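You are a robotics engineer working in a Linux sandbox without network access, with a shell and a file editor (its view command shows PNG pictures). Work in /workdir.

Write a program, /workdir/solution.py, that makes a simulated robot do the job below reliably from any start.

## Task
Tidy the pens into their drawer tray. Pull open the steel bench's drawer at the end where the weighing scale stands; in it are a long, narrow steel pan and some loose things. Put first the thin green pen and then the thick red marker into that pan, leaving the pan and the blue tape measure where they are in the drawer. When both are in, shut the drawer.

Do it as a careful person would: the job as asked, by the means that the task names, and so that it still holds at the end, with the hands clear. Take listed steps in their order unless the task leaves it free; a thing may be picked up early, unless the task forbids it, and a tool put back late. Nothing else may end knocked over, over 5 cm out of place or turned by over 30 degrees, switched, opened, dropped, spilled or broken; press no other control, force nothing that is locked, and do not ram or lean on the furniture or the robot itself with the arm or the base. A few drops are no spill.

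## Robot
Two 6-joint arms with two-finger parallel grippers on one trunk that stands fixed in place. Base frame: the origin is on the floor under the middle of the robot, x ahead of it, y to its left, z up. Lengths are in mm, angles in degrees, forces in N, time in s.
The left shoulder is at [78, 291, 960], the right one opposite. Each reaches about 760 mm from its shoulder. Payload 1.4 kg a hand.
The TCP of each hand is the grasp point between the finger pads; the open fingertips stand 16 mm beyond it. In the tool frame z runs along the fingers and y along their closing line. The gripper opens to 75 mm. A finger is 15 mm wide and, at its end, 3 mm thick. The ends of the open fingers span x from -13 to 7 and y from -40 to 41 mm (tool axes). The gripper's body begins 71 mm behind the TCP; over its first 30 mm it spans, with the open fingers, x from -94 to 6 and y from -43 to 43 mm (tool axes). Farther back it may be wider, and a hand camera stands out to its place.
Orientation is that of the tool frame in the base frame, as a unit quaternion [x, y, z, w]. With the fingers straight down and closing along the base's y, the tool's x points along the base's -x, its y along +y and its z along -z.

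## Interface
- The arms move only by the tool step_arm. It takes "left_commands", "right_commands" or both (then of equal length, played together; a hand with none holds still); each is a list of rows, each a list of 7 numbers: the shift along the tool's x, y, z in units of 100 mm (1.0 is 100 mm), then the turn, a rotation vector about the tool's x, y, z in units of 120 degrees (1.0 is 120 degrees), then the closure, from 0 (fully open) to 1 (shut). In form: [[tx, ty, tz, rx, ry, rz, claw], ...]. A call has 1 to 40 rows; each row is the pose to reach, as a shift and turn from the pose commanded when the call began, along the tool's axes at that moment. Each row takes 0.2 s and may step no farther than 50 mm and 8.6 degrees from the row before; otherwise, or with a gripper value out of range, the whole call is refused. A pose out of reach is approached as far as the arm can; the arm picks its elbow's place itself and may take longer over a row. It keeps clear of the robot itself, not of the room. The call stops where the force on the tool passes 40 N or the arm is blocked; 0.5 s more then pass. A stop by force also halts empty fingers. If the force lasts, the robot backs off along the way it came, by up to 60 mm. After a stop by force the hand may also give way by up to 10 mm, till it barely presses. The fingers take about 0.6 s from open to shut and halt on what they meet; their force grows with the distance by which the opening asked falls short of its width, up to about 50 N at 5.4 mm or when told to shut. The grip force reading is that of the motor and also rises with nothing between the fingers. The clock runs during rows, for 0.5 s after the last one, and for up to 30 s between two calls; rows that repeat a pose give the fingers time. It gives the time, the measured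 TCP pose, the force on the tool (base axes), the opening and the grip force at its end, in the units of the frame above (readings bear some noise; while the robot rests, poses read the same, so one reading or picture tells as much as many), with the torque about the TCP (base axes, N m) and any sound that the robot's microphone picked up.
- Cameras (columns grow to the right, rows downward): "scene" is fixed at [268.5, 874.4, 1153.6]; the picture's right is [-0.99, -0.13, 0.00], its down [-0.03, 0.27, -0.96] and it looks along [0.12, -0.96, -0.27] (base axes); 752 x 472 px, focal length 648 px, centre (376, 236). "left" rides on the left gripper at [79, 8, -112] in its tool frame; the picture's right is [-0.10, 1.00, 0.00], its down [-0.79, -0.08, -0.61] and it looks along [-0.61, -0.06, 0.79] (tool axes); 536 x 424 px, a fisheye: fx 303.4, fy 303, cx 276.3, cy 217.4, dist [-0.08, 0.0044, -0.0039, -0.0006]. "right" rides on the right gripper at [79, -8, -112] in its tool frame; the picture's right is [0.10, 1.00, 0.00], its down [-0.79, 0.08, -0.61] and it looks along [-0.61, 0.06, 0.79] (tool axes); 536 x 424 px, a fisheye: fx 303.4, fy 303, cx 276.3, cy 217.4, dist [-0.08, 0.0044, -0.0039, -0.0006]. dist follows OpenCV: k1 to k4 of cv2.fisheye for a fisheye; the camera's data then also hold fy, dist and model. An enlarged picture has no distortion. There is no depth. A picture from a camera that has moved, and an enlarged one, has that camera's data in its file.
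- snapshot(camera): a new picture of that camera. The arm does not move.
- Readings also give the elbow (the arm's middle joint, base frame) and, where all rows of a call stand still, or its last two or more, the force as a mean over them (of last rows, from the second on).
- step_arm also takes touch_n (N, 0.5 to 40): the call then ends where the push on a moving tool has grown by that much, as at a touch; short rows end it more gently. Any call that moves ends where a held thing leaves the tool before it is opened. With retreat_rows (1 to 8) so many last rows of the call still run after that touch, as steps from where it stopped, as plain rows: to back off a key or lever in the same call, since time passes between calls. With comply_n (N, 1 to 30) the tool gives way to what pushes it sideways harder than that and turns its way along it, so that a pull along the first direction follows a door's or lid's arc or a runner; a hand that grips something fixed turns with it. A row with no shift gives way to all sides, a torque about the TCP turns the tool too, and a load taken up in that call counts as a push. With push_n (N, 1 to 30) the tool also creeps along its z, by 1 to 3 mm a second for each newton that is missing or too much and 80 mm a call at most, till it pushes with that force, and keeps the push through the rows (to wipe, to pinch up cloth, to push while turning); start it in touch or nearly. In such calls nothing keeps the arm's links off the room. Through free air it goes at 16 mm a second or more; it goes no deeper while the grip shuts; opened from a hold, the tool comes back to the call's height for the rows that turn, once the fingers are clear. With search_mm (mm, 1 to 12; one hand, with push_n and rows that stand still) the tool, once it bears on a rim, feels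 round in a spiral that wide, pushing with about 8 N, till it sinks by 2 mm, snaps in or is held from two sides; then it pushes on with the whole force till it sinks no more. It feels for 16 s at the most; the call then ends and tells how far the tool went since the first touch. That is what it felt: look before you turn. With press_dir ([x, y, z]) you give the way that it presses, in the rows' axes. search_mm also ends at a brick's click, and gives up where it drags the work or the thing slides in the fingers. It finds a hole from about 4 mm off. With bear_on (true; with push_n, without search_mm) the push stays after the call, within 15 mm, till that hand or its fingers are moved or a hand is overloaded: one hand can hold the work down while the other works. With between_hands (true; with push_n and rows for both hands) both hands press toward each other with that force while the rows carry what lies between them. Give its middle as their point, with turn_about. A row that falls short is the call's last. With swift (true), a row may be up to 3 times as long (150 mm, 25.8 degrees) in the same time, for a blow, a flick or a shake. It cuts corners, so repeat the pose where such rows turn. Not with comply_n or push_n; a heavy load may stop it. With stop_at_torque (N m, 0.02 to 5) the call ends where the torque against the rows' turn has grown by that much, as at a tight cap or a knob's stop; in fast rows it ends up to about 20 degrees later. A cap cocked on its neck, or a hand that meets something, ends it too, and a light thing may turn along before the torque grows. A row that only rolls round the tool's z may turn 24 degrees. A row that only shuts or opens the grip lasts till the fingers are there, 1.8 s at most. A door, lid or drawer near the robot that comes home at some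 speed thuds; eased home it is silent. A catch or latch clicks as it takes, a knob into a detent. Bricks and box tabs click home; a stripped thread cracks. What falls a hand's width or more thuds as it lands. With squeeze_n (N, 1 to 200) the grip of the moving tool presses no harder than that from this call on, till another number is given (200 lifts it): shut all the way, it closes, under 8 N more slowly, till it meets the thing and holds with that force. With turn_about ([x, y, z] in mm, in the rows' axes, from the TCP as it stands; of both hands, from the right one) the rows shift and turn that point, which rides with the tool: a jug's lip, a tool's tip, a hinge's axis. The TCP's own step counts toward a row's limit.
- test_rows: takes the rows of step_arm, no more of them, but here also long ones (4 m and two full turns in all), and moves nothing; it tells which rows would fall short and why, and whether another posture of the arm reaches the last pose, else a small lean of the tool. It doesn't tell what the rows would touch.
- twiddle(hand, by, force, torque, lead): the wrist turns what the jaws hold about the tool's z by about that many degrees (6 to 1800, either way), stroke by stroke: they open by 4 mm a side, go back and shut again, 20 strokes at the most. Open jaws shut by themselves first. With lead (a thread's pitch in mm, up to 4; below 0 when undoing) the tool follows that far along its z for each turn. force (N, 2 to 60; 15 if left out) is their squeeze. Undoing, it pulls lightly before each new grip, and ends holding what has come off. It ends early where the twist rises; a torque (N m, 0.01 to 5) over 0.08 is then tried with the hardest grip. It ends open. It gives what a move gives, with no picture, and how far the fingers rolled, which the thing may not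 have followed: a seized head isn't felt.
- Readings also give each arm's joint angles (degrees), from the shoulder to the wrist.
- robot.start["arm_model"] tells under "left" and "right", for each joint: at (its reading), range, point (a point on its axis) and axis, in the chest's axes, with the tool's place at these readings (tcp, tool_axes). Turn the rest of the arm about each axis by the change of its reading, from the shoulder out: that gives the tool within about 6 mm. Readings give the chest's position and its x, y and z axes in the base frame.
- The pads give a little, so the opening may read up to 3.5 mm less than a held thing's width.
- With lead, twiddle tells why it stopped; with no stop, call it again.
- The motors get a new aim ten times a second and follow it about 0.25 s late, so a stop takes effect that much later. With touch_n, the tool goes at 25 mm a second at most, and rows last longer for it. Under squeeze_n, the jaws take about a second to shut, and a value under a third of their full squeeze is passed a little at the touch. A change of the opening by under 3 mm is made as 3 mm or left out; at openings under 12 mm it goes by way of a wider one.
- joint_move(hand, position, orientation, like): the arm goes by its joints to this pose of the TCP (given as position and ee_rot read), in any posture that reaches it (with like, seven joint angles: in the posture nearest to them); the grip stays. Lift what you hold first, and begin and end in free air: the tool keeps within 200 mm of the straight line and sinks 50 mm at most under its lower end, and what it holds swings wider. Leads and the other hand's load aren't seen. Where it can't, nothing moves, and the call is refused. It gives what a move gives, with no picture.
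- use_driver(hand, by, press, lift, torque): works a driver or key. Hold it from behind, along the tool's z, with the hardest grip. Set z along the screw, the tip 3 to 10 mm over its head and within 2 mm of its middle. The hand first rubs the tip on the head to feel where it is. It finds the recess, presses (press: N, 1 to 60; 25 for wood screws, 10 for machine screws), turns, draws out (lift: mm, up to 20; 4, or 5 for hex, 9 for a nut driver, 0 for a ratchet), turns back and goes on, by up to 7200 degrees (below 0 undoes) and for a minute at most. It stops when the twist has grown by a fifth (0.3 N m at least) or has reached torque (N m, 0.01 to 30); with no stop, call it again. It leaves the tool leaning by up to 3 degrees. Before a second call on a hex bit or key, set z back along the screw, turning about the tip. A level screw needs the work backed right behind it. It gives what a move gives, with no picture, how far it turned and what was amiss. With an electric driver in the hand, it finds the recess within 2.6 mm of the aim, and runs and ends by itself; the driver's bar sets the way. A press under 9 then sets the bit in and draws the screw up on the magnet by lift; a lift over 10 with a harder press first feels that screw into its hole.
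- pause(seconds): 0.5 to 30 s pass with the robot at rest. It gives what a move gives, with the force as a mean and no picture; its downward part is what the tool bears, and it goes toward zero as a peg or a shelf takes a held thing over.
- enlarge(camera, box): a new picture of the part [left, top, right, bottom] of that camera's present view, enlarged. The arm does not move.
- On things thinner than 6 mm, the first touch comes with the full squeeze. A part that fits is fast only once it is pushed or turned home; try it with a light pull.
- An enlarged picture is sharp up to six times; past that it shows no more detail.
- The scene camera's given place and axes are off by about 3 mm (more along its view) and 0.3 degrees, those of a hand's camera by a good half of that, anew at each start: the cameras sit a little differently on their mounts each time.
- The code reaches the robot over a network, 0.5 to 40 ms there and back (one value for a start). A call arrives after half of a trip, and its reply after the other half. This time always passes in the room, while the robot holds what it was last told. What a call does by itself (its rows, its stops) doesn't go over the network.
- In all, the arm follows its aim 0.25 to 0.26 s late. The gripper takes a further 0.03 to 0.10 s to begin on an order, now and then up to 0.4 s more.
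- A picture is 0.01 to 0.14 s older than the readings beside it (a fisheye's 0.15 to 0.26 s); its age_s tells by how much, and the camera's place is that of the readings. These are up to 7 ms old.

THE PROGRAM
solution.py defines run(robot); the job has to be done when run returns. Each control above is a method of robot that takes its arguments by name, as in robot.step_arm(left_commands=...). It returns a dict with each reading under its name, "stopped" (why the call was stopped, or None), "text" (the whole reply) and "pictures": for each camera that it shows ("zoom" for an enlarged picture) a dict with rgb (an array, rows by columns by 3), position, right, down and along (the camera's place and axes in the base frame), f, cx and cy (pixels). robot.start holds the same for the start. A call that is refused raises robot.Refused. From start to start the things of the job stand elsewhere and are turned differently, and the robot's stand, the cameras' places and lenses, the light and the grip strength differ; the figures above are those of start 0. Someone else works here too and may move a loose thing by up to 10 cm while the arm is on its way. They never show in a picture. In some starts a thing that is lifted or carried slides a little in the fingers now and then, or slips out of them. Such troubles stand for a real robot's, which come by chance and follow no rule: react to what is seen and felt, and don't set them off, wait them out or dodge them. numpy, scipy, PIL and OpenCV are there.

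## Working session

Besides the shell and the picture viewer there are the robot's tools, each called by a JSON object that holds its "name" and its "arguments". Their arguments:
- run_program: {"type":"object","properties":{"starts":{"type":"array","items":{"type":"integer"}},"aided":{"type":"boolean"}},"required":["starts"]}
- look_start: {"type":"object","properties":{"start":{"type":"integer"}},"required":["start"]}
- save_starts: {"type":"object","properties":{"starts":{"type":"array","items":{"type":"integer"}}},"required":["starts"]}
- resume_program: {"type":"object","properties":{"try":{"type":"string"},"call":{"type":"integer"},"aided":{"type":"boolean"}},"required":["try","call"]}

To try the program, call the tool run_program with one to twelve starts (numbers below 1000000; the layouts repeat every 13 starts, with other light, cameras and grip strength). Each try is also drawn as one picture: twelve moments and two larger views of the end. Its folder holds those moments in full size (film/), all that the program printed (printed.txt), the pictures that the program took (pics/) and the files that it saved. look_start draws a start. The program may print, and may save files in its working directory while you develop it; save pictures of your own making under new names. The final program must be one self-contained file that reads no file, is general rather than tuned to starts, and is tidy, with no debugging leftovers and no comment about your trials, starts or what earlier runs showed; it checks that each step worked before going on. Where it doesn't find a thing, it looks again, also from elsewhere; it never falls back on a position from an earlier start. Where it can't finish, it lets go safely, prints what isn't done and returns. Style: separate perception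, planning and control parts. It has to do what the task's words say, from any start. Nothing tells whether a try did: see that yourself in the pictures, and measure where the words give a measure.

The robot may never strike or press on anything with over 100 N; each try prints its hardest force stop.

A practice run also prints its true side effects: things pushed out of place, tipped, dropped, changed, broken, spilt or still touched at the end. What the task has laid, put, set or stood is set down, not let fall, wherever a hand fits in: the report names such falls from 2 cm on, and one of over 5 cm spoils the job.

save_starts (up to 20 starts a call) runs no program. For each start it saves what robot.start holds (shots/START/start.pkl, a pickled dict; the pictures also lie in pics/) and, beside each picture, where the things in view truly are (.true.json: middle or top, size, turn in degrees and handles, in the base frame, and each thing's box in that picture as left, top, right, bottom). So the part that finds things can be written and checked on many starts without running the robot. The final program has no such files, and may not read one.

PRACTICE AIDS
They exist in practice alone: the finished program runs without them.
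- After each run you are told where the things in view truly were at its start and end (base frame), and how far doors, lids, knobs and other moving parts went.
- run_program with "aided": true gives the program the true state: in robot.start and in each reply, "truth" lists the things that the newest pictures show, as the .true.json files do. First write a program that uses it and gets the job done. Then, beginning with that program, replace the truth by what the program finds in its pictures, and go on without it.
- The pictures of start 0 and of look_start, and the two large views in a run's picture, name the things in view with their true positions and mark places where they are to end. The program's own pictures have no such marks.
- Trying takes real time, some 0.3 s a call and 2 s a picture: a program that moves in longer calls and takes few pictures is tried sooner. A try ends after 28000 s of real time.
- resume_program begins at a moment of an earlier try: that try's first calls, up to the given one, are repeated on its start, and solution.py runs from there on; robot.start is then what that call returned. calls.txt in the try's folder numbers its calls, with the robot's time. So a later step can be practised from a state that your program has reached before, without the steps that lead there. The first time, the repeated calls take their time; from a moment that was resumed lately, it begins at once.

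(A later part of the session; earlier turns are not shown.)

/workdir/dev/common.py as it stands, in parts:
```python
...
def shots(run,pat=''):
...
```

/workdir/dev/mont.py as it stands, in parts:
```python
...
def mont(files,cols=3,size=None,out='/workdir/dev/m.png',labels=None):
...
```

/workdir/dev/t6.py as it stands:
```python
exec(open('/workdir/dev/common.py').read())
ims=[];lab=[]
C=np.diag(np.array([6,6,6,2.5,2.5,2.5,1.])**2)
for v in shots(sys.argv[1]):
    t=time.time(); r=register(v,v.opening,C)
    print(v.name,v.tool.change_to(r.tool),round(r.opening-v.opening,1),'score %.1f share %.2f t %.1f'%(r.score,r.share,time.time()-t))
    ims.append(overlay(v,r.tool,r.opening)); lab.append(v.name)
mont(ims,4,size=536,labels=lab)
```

```bash
cd /workdir && cat dev/kin.py dev/base1.py dev/e2.py dev/mont.py
```

```text
def unit(v):
    v = np.asarray(v, float)
    return v / np.linalg.norm(v, axis=-1, keepdims=True)


def turn(axis, degrees):
    """Rotation matrices about one axis, for one angle or an array of angles."""
    return Rot.from_rotvec(np.multiply.outer(np.radians(degrees), unit(axis))).as_matrix()


def frame(z, y):
    """Tool axes (as columns) with the fingers along z, closing as nearly along y as possible."""
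    z = unit(z)
    y = unit(y - z * (np.asarray(y) @ z))
    return np.column_stack([np.cross(y, z), y, z])


def wrap(degrees):
    return (degrees + 180.0) % 360.0 - 180.0


class Kinematics:
    """Closed-form kinematics of one arm: a yaw joint, three pitch joints, wrist yaw and roll."""

    JOINTS = [0, 1, 3, 4, 5, 6]

    def __init__(self, start, side):
        model = start["arm_model"][side]
        chest = np.array(start["chest position"])
        self.at = np.array(model["at"])[self.JOINTS]
        self.limits = np.array(model["range"])[self.JOINTS]
        self.points = np.array(model["point"])[self.JOINTS] + chest
        self.axes = unit(np.array(model["axis"])[self.JOINTS])
        self.tcp = np.array(model["tcp"]) + chest
        self.tool = Rot.from_matrix(np.array(model["tool_axes"]).T).as_matrix()
        wrist = self.points[5] + self.axes[5] * ((self.points[4] - self.points[5]) @ self.axes[5])
        self.wrist_in_tool = (wrist - self.tcp) @ self.tool
        self.outward = np.cross(self.axes[1], UP)
        chain = np.array([self.points[1], self.points[2], self.points[3], wrist]) - self.points[0]
        planar = np.column_stack([chain @ self.outward, chain[:, 2]])
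        links = np.diff(planar, axis=0)
        self.shoulder = planar[0]
        self.lengths = np.linalg.norm(links, axis=1)
        self.pitches = np.degrees(np.arctan2(links[:, 0], links[:, 1]))

    def forward(self, joints):
        """TCP, tool axes and the joints' places for one set of joint angles."""
        rot, shift, places = np.eye(3), np.zeros(3), []
        for point, axis, change in zip(self.points, self.axes, joints - self.at):
            places.append(rot @ point + shift)
            step = turn(axis, change)
            shift = shift + rot @ (point - step @ point)
            rot = rot @ step
        return rot @ self.tcp + shift, rot @ self.tool, np.array(places)

    def inverse(self, tcp, axes):
        """Joint angles for an array of poses, and the degrees left to the nearest limit."""
        tcp, axes = np.reshape(tcp, (-1, 3)), np.reshape(axes, (-1, 3, 3))
        wrist = tcp + axes @ self.wrist_in_tool - self.points[0]
        radius = np.hypot(wrist[:, 0], wrist[:, 1])
        outward = wrist * [1, 1, 0] / radius[:, None]
        yaw = np.degrees(np.arctan2(np.cross(self.outward, outward)[:, 2], outward @ self.outward))
        hand = np.arctan2(np.sum(axes[:, :, 2] * outward, axis=1), axes[:, 2, 2]) % (2 * np.pi)
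        upper, fore, last = self.lengths
        ahead = radius - last * np.sin(hand) - self.shoulder[0]
        above = wrist[:, 2] - last * np.cos(hand) - self.shoulder[1]
        span = np.hypot(ahead, above)
        bend = np.arccos(np.clip((span ** 2 - upper ** 2 - fore ** 2) / (2 * upper * fore), -1, 1))
        first = np.arctan2(ahead, above) - np.arctan2(fore * np.sin(bend), upper + fore * np.cos(bend))
        pitch = np.degrees(np.column_stack([first, first + bend, hand])) - self.pitches
        carried = turn(UP, yaw) @ turn(self.axes[1], pitch[:, 2])
        rest = np.swapaxes(carried, 1, 2) @ axes @ self.tool.T
        side, roll = self.axes[4], self.axes[5]
        across = np.cross(side, roll)
        swing = np.degrees(np.arctan2((rest @ roll) @ across, (rest @ roll) @ roll))
        rolled = np.swapaxes(turn(side, swing), 1, 2) @ rest @ side
        spin = np.degrees(np.arctan2(-rolled @ across, rolled @ side))
        joints = self.at + np.column_stack(
            [yaw * self.axes[0][2], np.diff(pitch, axis=1, prepend=0.0), swing, spin])
        middle = self.limits.mean(axis=1)
        joints = middle + wrap(joints - middle)
        spare = np.minimum(joints - self.limits[:, 0], self.limits[:, 1] - joints).min(axis=1)
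        return joints, np.minimum(spare, (upper + fore - span) * 2)
import numpy as np, cv2, pickle
from scipy.spatial.transform import Rotation as Rot
np.set_printoptions(precision=1, suppress=True, linewidth=200)
UP=np.array([0,0,1.])
LOG=[]
def unit(v):
    v = np.asarray(v, float)
    return v / np.linalg.norm(v, axis=-1, keepdims=True)


def turn(axis, degrees):
    """Rotation matrices about one axis, for one angle or an array of angles."""
    return Rot.from_rotvec(np.multiply.outer(np.radians(degrees), unit(axis))).as_matrix()


def frame(z, y):
    """Tool axes (as columns) with the fingers along z, closing as nearly along y as possible."""
    z = unit(z)
    y = unit(y - z * (np.asarray(y) @ z))
    return np.column_stack([np.cross(y, z), y, z])


def wrap(degrees):
    return (degrees + 180.0) % 360.0 - 180.0


class Kinematics:
    """Closed-form kinematics of one arm: a yaw joint, three pitch joints, wrist yaw and roll."""

    JOINTS = [0, 1, 3, 4, 5, 6]

    def __init__(self, start, side):
        model = start["arm_model"][side]
        chest = np.array(start["chest position"])
        self.at = np.array(model["at"])[self.JOINTS]
        self.limits = np.array(model["range"])[self.JOINTS]
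        self.points = np.array(model["point"])[self.JOINTS] + chest
        self.axes = unit(np.array(model["axis"])[self.JOINTS])
        self.tcp = np.array(model["tcp"]) + chest
        self.tool = Rot.from_matrix(np.array(model["tool_axes"]).T).as_matrix()
        wrist = self.points[5] + self.axes[5] * ((self.points[4] - self.points[5]) @ self.axes[5])
        self.wrist_in_tool = (wrist - self.tcp) @ self.tool
        self.outward = np.cross(self.axes[1], UP)
        chain = np.array([self.points[1], self.points[2], self.points[3], wrist]) - self.points[0]
        planar = np.column_stack([chain @ self.outward, chain[:, 2]])
        links = np.diff(planar, axis=0)
        self.shoulder = planar[0]
        self.lengths = np.linalg.norm(links, axis=1)
        self.pitches = np.degrees(np.arctan2(links[:, 0], links[:, 1]))

    def forward(self, joints):
        """TCP, tool axes and the joints' places for one set of joint angles."""
        rot, shift, places = np.eye(3), np.zeros(3), []
        for point, axis, change in zip(self.points, self.axes, joints - self.at):
            places.append(rot @ point + shift)
            step = turn(axis, change)
            shift = shift + rot @ (point - step @ point)
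            rot = rot @ step
        return rot @ self.tcp + shift, rot @ self.tool, np.array(places)

    def inverse(self, tcp, axes):
        """Joint angles for an array of poses, and the degrees left to the nearest limit."""
        tcp, axes = np.reshape(tcp, (-1, 3)), np.reshape(axes, (-1, 3, 3))
        wrist = tcp + axes @ self.wrist_in_tool - self.points[0]
        radius = np.hypot(wrist[:, 0], wrist[:, 1])
        outward = wrist * [1, 1, 0] / radius[:, None]
        yaw = np.degrees(np.arctan2(np.cross(self.outward, outward)[:, 2], outward @ self.outward))
        hand = np.arctan2(np.sum(axes[:, :, 2] * outward, axis=1), axes[:, 2, 2]) % (2 * np.pi)
        upper, fore, last = self.lengths
        ahead = radius - last * np.sin(hand) - self.shoulder[0]
        above = wrist[:, 2] - last * np.cos(hand) - self.shoulder[1]
        span = np.hypot(ahead, above)
        bend = np.arccos(np.clip((span ** 2 - upper ** 2 - fore ** 2) / (2 * upper * fore), -1, 1))
        first = np.arctan2(ahead, above) - np.arctan2(fore * np.sin(bend), upper + fore * np.cos(bend))
        pitch = np.degrees(np.column_stack([first, first + bend, hand])) - self.pitches
        carried = turn(UP, yaw) @ turn(self.axes[1], pitch[:, 2])
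        rest = np.swapaxes(carried, 1, 2) @ axes @ self.tool.T
        side, roll = self.axes[4], self.axes[5]
        across = np.cross(side, roll)
        swing = np.degrees(np.arctan2((rest @ roll) @ across, (rest @ roll) @ roll))
        rolled = np.swapaxes(turn(side, swing), 1, 2) @ rest @ side
        spin = np.degrees(np.arctan2(-rolled @ across, rolled @ side))
        joints = self.at + np.column_stack(
            [yaw * self.axes[0][2], np.diff(pitch, axis=1, prepend=0.0), swing, spin])
        middle = self.limits.mean(axis=1)
        joints = middle + wrap(joints - middle)
        spare = np.minimum(joints - self.limits[:, 0], self.limits[:, 1] - joints).min(axis=1)
        return joints, np.minimum(spare, (upper + fore - span) * 2)
class Rig:
    def __init__(s,robot):
        s.r=robot; s.last=robot.start; s.claw={'left':0.,'right':0.}; LOG.append(('start',robot.start))
        s.kin={h:Kinematics(robot.start,h) for h in s.claw} if 'arm_model' in robot.start else None
    def call(s,name,tag='',**kw):
        out=getattr(s.r,name)(**kw); LOG.append((name+':'+tag,out))
        if 'left_position' in out: s.last=out
        return out
    def pose(s,h): return np.array(s.last[h+'_position']), Rot.from_quat(s.last[h+'_ee_rot']).as_matrix()
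    def report(s,h,tag,p,R,o):
        p1,R1=s.pose(h)
        print(tag,h,'t',o['t'],'aim',np.array(p),'err',p1-p,'rot',np.degrees(Rot.from_matrix(R1@R.T).as_rotvec()),'F',o[h+'_wrist_force'],'gap',o[h+'_finger_gap'],o[h+'_grasp_force'],'stop',o['stopped'])
    def move(s,h,p,R=None,claw=None,step=30,turn=7,hold=0,tag='',**kw):
        p0,R0=s.pose(h); R=R0 if R is None else R
        if claw is not None: s.claw[h]=claw
        d=R0.T@(np.array(p)-p0); rv=np.degrees(Rot.from_matrix(R0.T@R).as_rotvec())
        n=int(max(1,np.ceil(np.linalg.norm(d)/step),np.ceil(np.linalg.norm(rv)/turn))); n=min(n,40-hold)
        rows=[[*map(float,d*min(i,n)/n/100),*map(float,rv*min(i,n)/n/120),float(s.claw[h])] for i in range(1,n+1+hold)]
        o=s.call('step_arm',tag,**{h+'_commands':rows},**kw)
        s.report(h,tag,p,R,o); return o
    def swing(s,h,p,R,claw=None,tag=''):
        if claw is not None: s.claw[h]=claw
        k=s.kin[h]; p0,R0=s.pose(h); q0=k.inverse(p0,R0)[0][0]; q1,m=k.inverse(p,R); q1=q1[0]
        if m[0]<0: print('UNREACHABLE',tag,m,q1)
        for n in range(2,41):
            P=[k.forward(q0+(q1-q0)*i/n)[:2] for i in range(n+1)]
            if max(max(np.linalg.norm(a[0]-b[0])/35,Rot.from_matrix(a[1].T@b[1]).magnitude()/np.radians(7.5)) for a,b in zip(P,P[1:]))<1: break
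        rows=[[*map(float,R0.T@(a-p0)/100),*map(float,np.degrees(Rot.from_matrix(R0.T@b).as_rotvec())/120),float(s.claw[h])] for a,b in P[1:]]
        o=s.call('step_arm',tag,**{h+'_commands':rows}); s.report(h,tag,p,R,o); return o
    def grip(s,h,claw,n=1,**kw):
        s.claw[h]=claw
        o=s.call('step_arm','grip',**{h+'_commands':[[0,0,0,0,0,0,float(claw)]]*n},**kw)
        print('grip',h,'t',o['t'],s.pose(h)[0],'gap',o[h+'_finger_gap'],o[h+'_grasp_force'],'F',o[h+'_wrist_force'],o['stopped']); return o
    def snap(s,c,tag): return s.call('snapshot',tag,camera=c)
def dump(): pickle.dump(LOG,open('log.pkl','wb'))
def run(robot):
    try: go(robot)
    finally: dump()
def pull(g,dist):
    p0=g.pose('right')[0]
    o=g.move('right',p0+[-dist,0,0],step=10,tag='pull')
    p1=g.pose('right')[0]
    lag=(p1-(p0+[-dist,0,0])) if not any('out of reach' in k for k in o) else np.array([18,0,0])
    g.move('right',p1+lag,step=8,tag='unload')
    return g.pose('right')[0]
def go(robot):
    g=Rig(robot); g.report=lambda *a:None
    H=np.array([t for t in robot.start['truth'] if t['name']=='tool drawer'][0]['handles'][0])
    DOWN=frame([0,0,-1],[0,1,0])
    def HR(t): t=np.radians(t); return frame([np.cos(t),0,-np.sin(t)],[-np.sin(t),0,-np.cos(t)])
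    R=HR(40)
    G=H+[0,-40,0]
    g.swing('left',[280,330,1000],DOWN,tag='aside')
    g.swing('right',[430,-100,900],R,tag='view0'); g.snap('right','view0')
    g.move('right',G-R[:,2]*150,R,tag='view1'); g.snap('right','view1')
    g.move('right',G-R[:,2]*60,R,claw=0.3,tag='pre'); g.snap('right','view2')
    g.move('right',G,R,step=10,tag='at'); g.snap('right','view3')
    g.grip('right',1)
    p=pull(g,240)
    g.grip('right',0.5)
    R=HR(70)
    g.move('right',p,R,tag='repitch'); g.snap('right','view4')
    g.grip('right',1)
    pull(g,g.pose('right')[0][0]-(H[0]-378))
    g.grip('right',0.5)
    g.snap('right','view5')
    g.move('right',g.pose('right')[0]-R[:,2]*30,tag='off')
    g.move('right',g.pose('right')[0]+[0,0,100],tag='off')
    g.swing('right',[250,-330,1000],DOWN,claw=0,tag='away')
    o=g.snap('scene','open')
    F=[t for t in o['truth'] if t['name']=='tool drawer'][0]['handles'][0][0]+58
    for h,sg in (('left',1),('right',-1)):
      for i,(yaw,tilt,cam) in enumerate(((-80,0,[F+110,H[1]+sg*230,1110]),(-35,0,[F+40,H[1]+sg*200,1100]),(0,0,[F+10,H[1]+sg*130,1080]),(70,-10,[F+80,H[1]+sg*20,1080]))):
        Rv=turn(UP,yaw*sg)@turn([0,1,0],-tilt)@DOWN
        p=np.array(cam)-Rv@[79,8*sg,-112]
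        while g.kin[h].inverse(p,Rv)[1][0]<3 and p[2]>900: p[2]-=5
        g.swing(h,p,Rv,claw=i%2,tag='look'); g.snap(h,f'look{h}{i}')
      g.swing(h,[250,330*sg,1000],DOWN,tag='away')
import sys,cv2,numpy as np,glob,os
def mont(files,cols=3,size=None,out='/workdir/dev/m.png',labels=None):
    ims=[cv2.imread(f) if isinstance(f,str) else f for f in files]
    w=size or max(m.shape[1] for m in ims)
    ims=[cv2.resize(m,(w,int(m.shape[0]*w/m.shape[1])),interpolation=cv2.INTER_AREA if w<m.shape[1] else cv2.INTER_CUBIC) for m in ims]
    h=max(m.shape[0] for m in ims)
    res=[]
    for i,(f,m) in enumerate(zip(files,ims)):
        c=np.zeros((h,w,3),np.uint8); c[:m.shape[0]]=m
        lab=labels[i] if labels else ('/'.join(f.split('/')[-3::2]) if isinstance(f,str) else str(i))
        cv2.putText(c,lab,(5,16),0,0.5,(0,255,255),1); res.append(c)
    while len(res)%cols: res.append(np.zeros_like(res[0]))
    cv2.imwrite(out,np.vstack([np.hstack(res[i:i+cols]) for i in range(0,len(res),cols)]))
if __name__=='__main__':
    mont(sys.argv[3:],int(sys.argv[1]),int(sys.argv[2]))
```

```bash
cd /workdir && time python3 dev/t6.py 007_start3
```

```text
007_start3:view0 [-8.3  1.3  2.1  0.4 -0.7 -1.7] -0.8 score 23.2 share 0.71 t 0.3
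007_start3:view1 [-10.8   2.3   5.3  -0.1  -1.   -0.5] -0.7 score 27.3 share 0.77 t 0.2
007_start3:view2 [-4.2  4.9  3.5  0.1 -0.2 -0. ] 0.4 score 27.0 share 0.73 t 0.3
007_start3:view3 [-9.1  4.4 -0.3  0.2 -4.6 -0.1] 0.4 score 38.5 share 0.75 t 0.4
007_start3:view4 [-1.1  3.7 -1.5  1.1 -1.6  0.3] -0.2 score 31.2 share 0.69 t 0.4
007_start3:view5 [-3.6 -0.7  4.1  0.5  0.3  0. ] -0.6 score 38.2 share 0.75 t 0.3
007_start3:lookleft0 [ 6.  10.7  3.1  1.5 -0.8  1.7] -0.2 score 61.6 share 0.90 t 0.4
007_start3:lookleft1 [3.4 4.  8.8 1.2 0.3 0.1] 0.6 score 55.9 share 0.81 t 0.5
007_start3:lookleft2 [-3.   3.8  6.5  0.6 -1.  -0.7] 0.5 score 57.6 share 0.80 t 0.5
007_start3:lookleft3 [ 0.8 -3.7  3.3  1.   0.7 -0.9] 1.6 score 43.7 share 0.82 t 0.4
007_start3:lookright0 [ 4.  -4.6  1.9  0.5  1.  -2.5] 0.9 score 55.9 share 0.86 t 0.4
007_start3:lookright1 [ 3.1 -2.9  1.9  1.  -0.5  1.2] 0.3 score 52.8 share 0.76 t 0.4
007_start3:lookright2 [-1.5 -1.3  4.3  0.6 -1.1  1.1] 1.7 score 59.1 share 0.81 t 0.5
007_start3:lookright3 [ 8.   2.8  2.3 -0.3  1.   0.3] 1.3 score 49.5 share 0.86 t 0.4
real	0m5.949s
user	0m5.367s
sys	0m0.522s
```

View /workdir/dev/m.png

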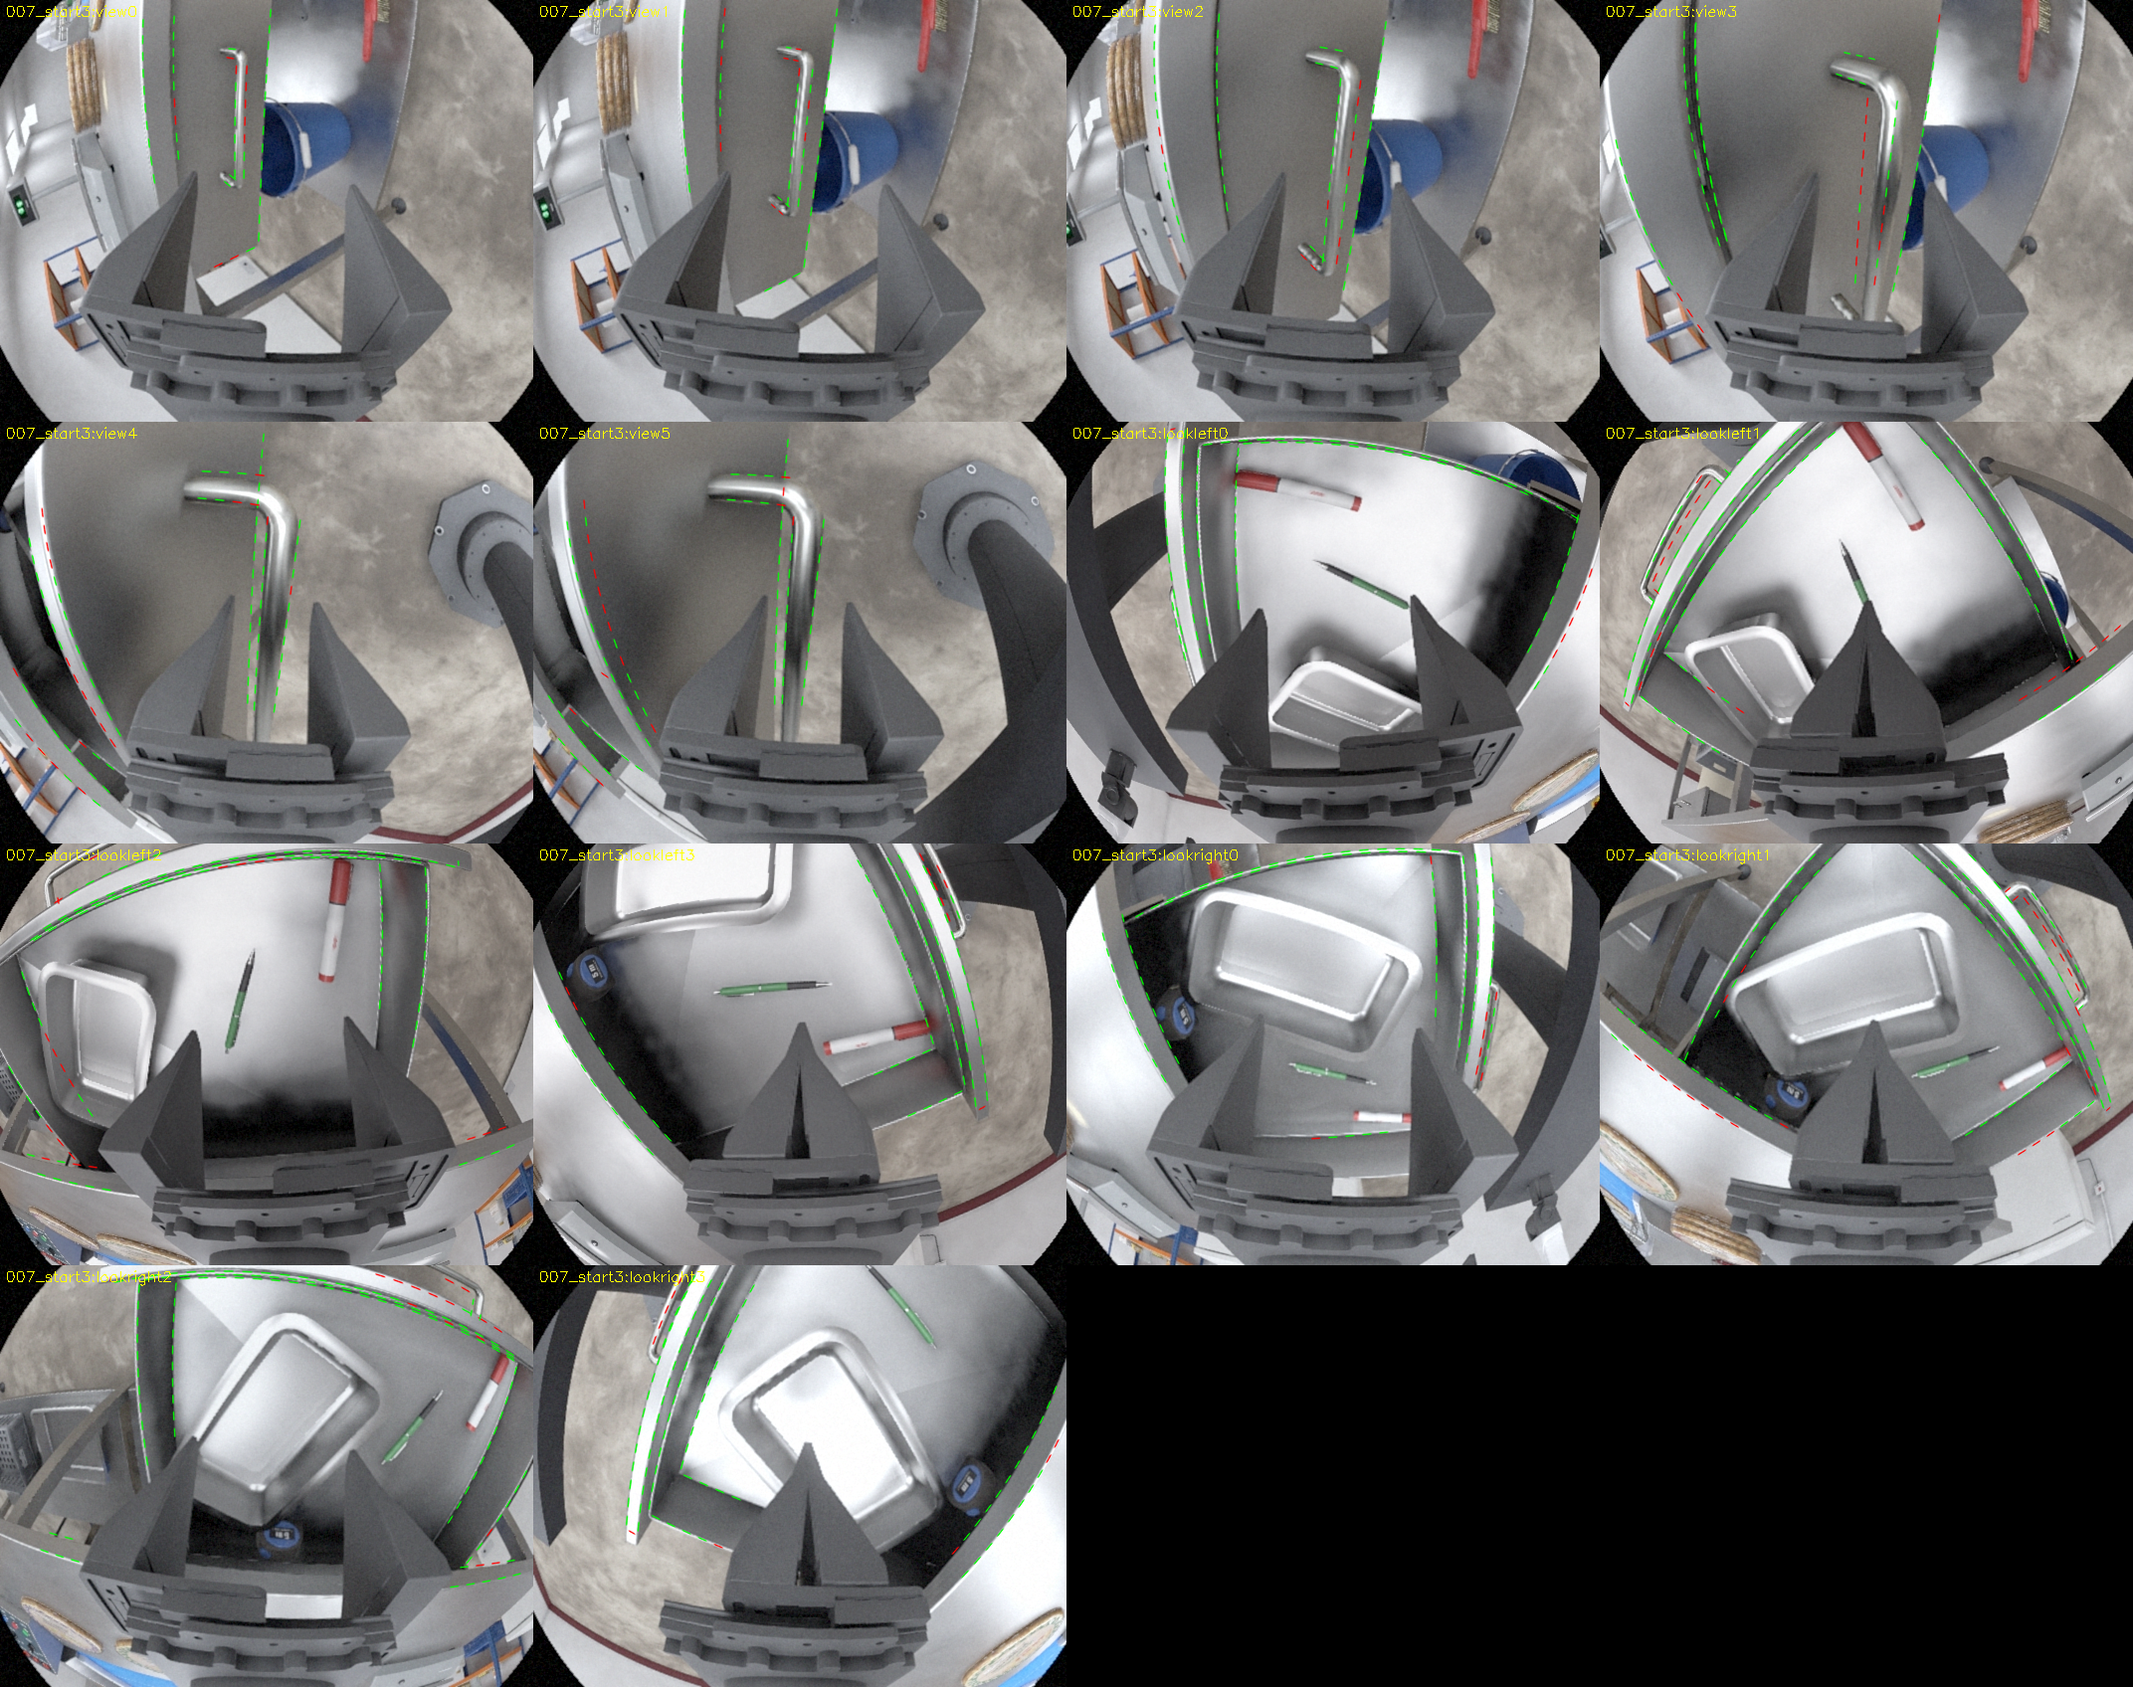

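```bash
cd /workdir && cat > dev/t7.py <<'EOF'
exec(open('/workdir/dev/common.py').read())
ims=[];lab=[]
for run,pat in [a.split(':') for a in sys.argv[1:]]:
  for v in shots(run,pat):
    im=cv2.resize((255*(v.rgb[:,:,::-1]/255.)**.7).astype(np.uint8),None,fx=2,fy=2,interpolation=cv2.INTER_CUBIC)
    ims.append(im); lab.append(v.name)
mont(ims,2,labels=lab)
EOF
python3 dev/t7.py 007_start3:view1 007_start3:view3 007_start3:lookleft0 007_start3:lookleft3; ls runs/006_start0/pics runs/004_start0/pics
```

```text
runs/004_start0/pics:
000_left.json
000_left.png
000_right.json
000_right.png
000_scene.json
000_scene.png
004_right.json
004_right.png
007_right.json
007_right.png
009_right.json
009_right.png
011_right.json
011_right.png
022_scene.json
022_scene.png
024_left.json
024_left.png
026_left.json
026_left.png
029_left.json
029_left.png
033_right.json
033_right.png
035_right.json
035_right.png
037_right.json
037_right.png

runs/006_start0/pics:
000_left.json
000_left.png
000_right.json
000_right.png
000_scene.json
000_scene.png
004_scene.json
004_scene.png
005_zoom.json
005_zoom.png
006_left.json
006_left.png
009_scene.json
009_scene.png
010_zoom.json
010_zoom.png
011_left.json
011_left.png
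014_scene.json
014_scene.png
015_zoom.json
015_zoom.png
016_left.json
016_left.png
019_scene.json
019_scene.png
020_zoom.json
020_zoom.png
021_left.json
021_left.png
025_scene.json
025_scene.png
026_zoom.json
026_zoom.png
027_left.json
027_left.png
029_scene.json
029_scene.png
030_zoom.json
030_zoom.png
044_scene.json
044_scene.png
045_zoom.json
045_zoom.png
046_scene.json
046_scene.png
047_zoom.json
047_zoom.png
048_scene.json
048_scene.png
049_zoom.json
049_zoom.png
050_scene.json
050_scene.png
051_zoom.json
051_zoom.png
```

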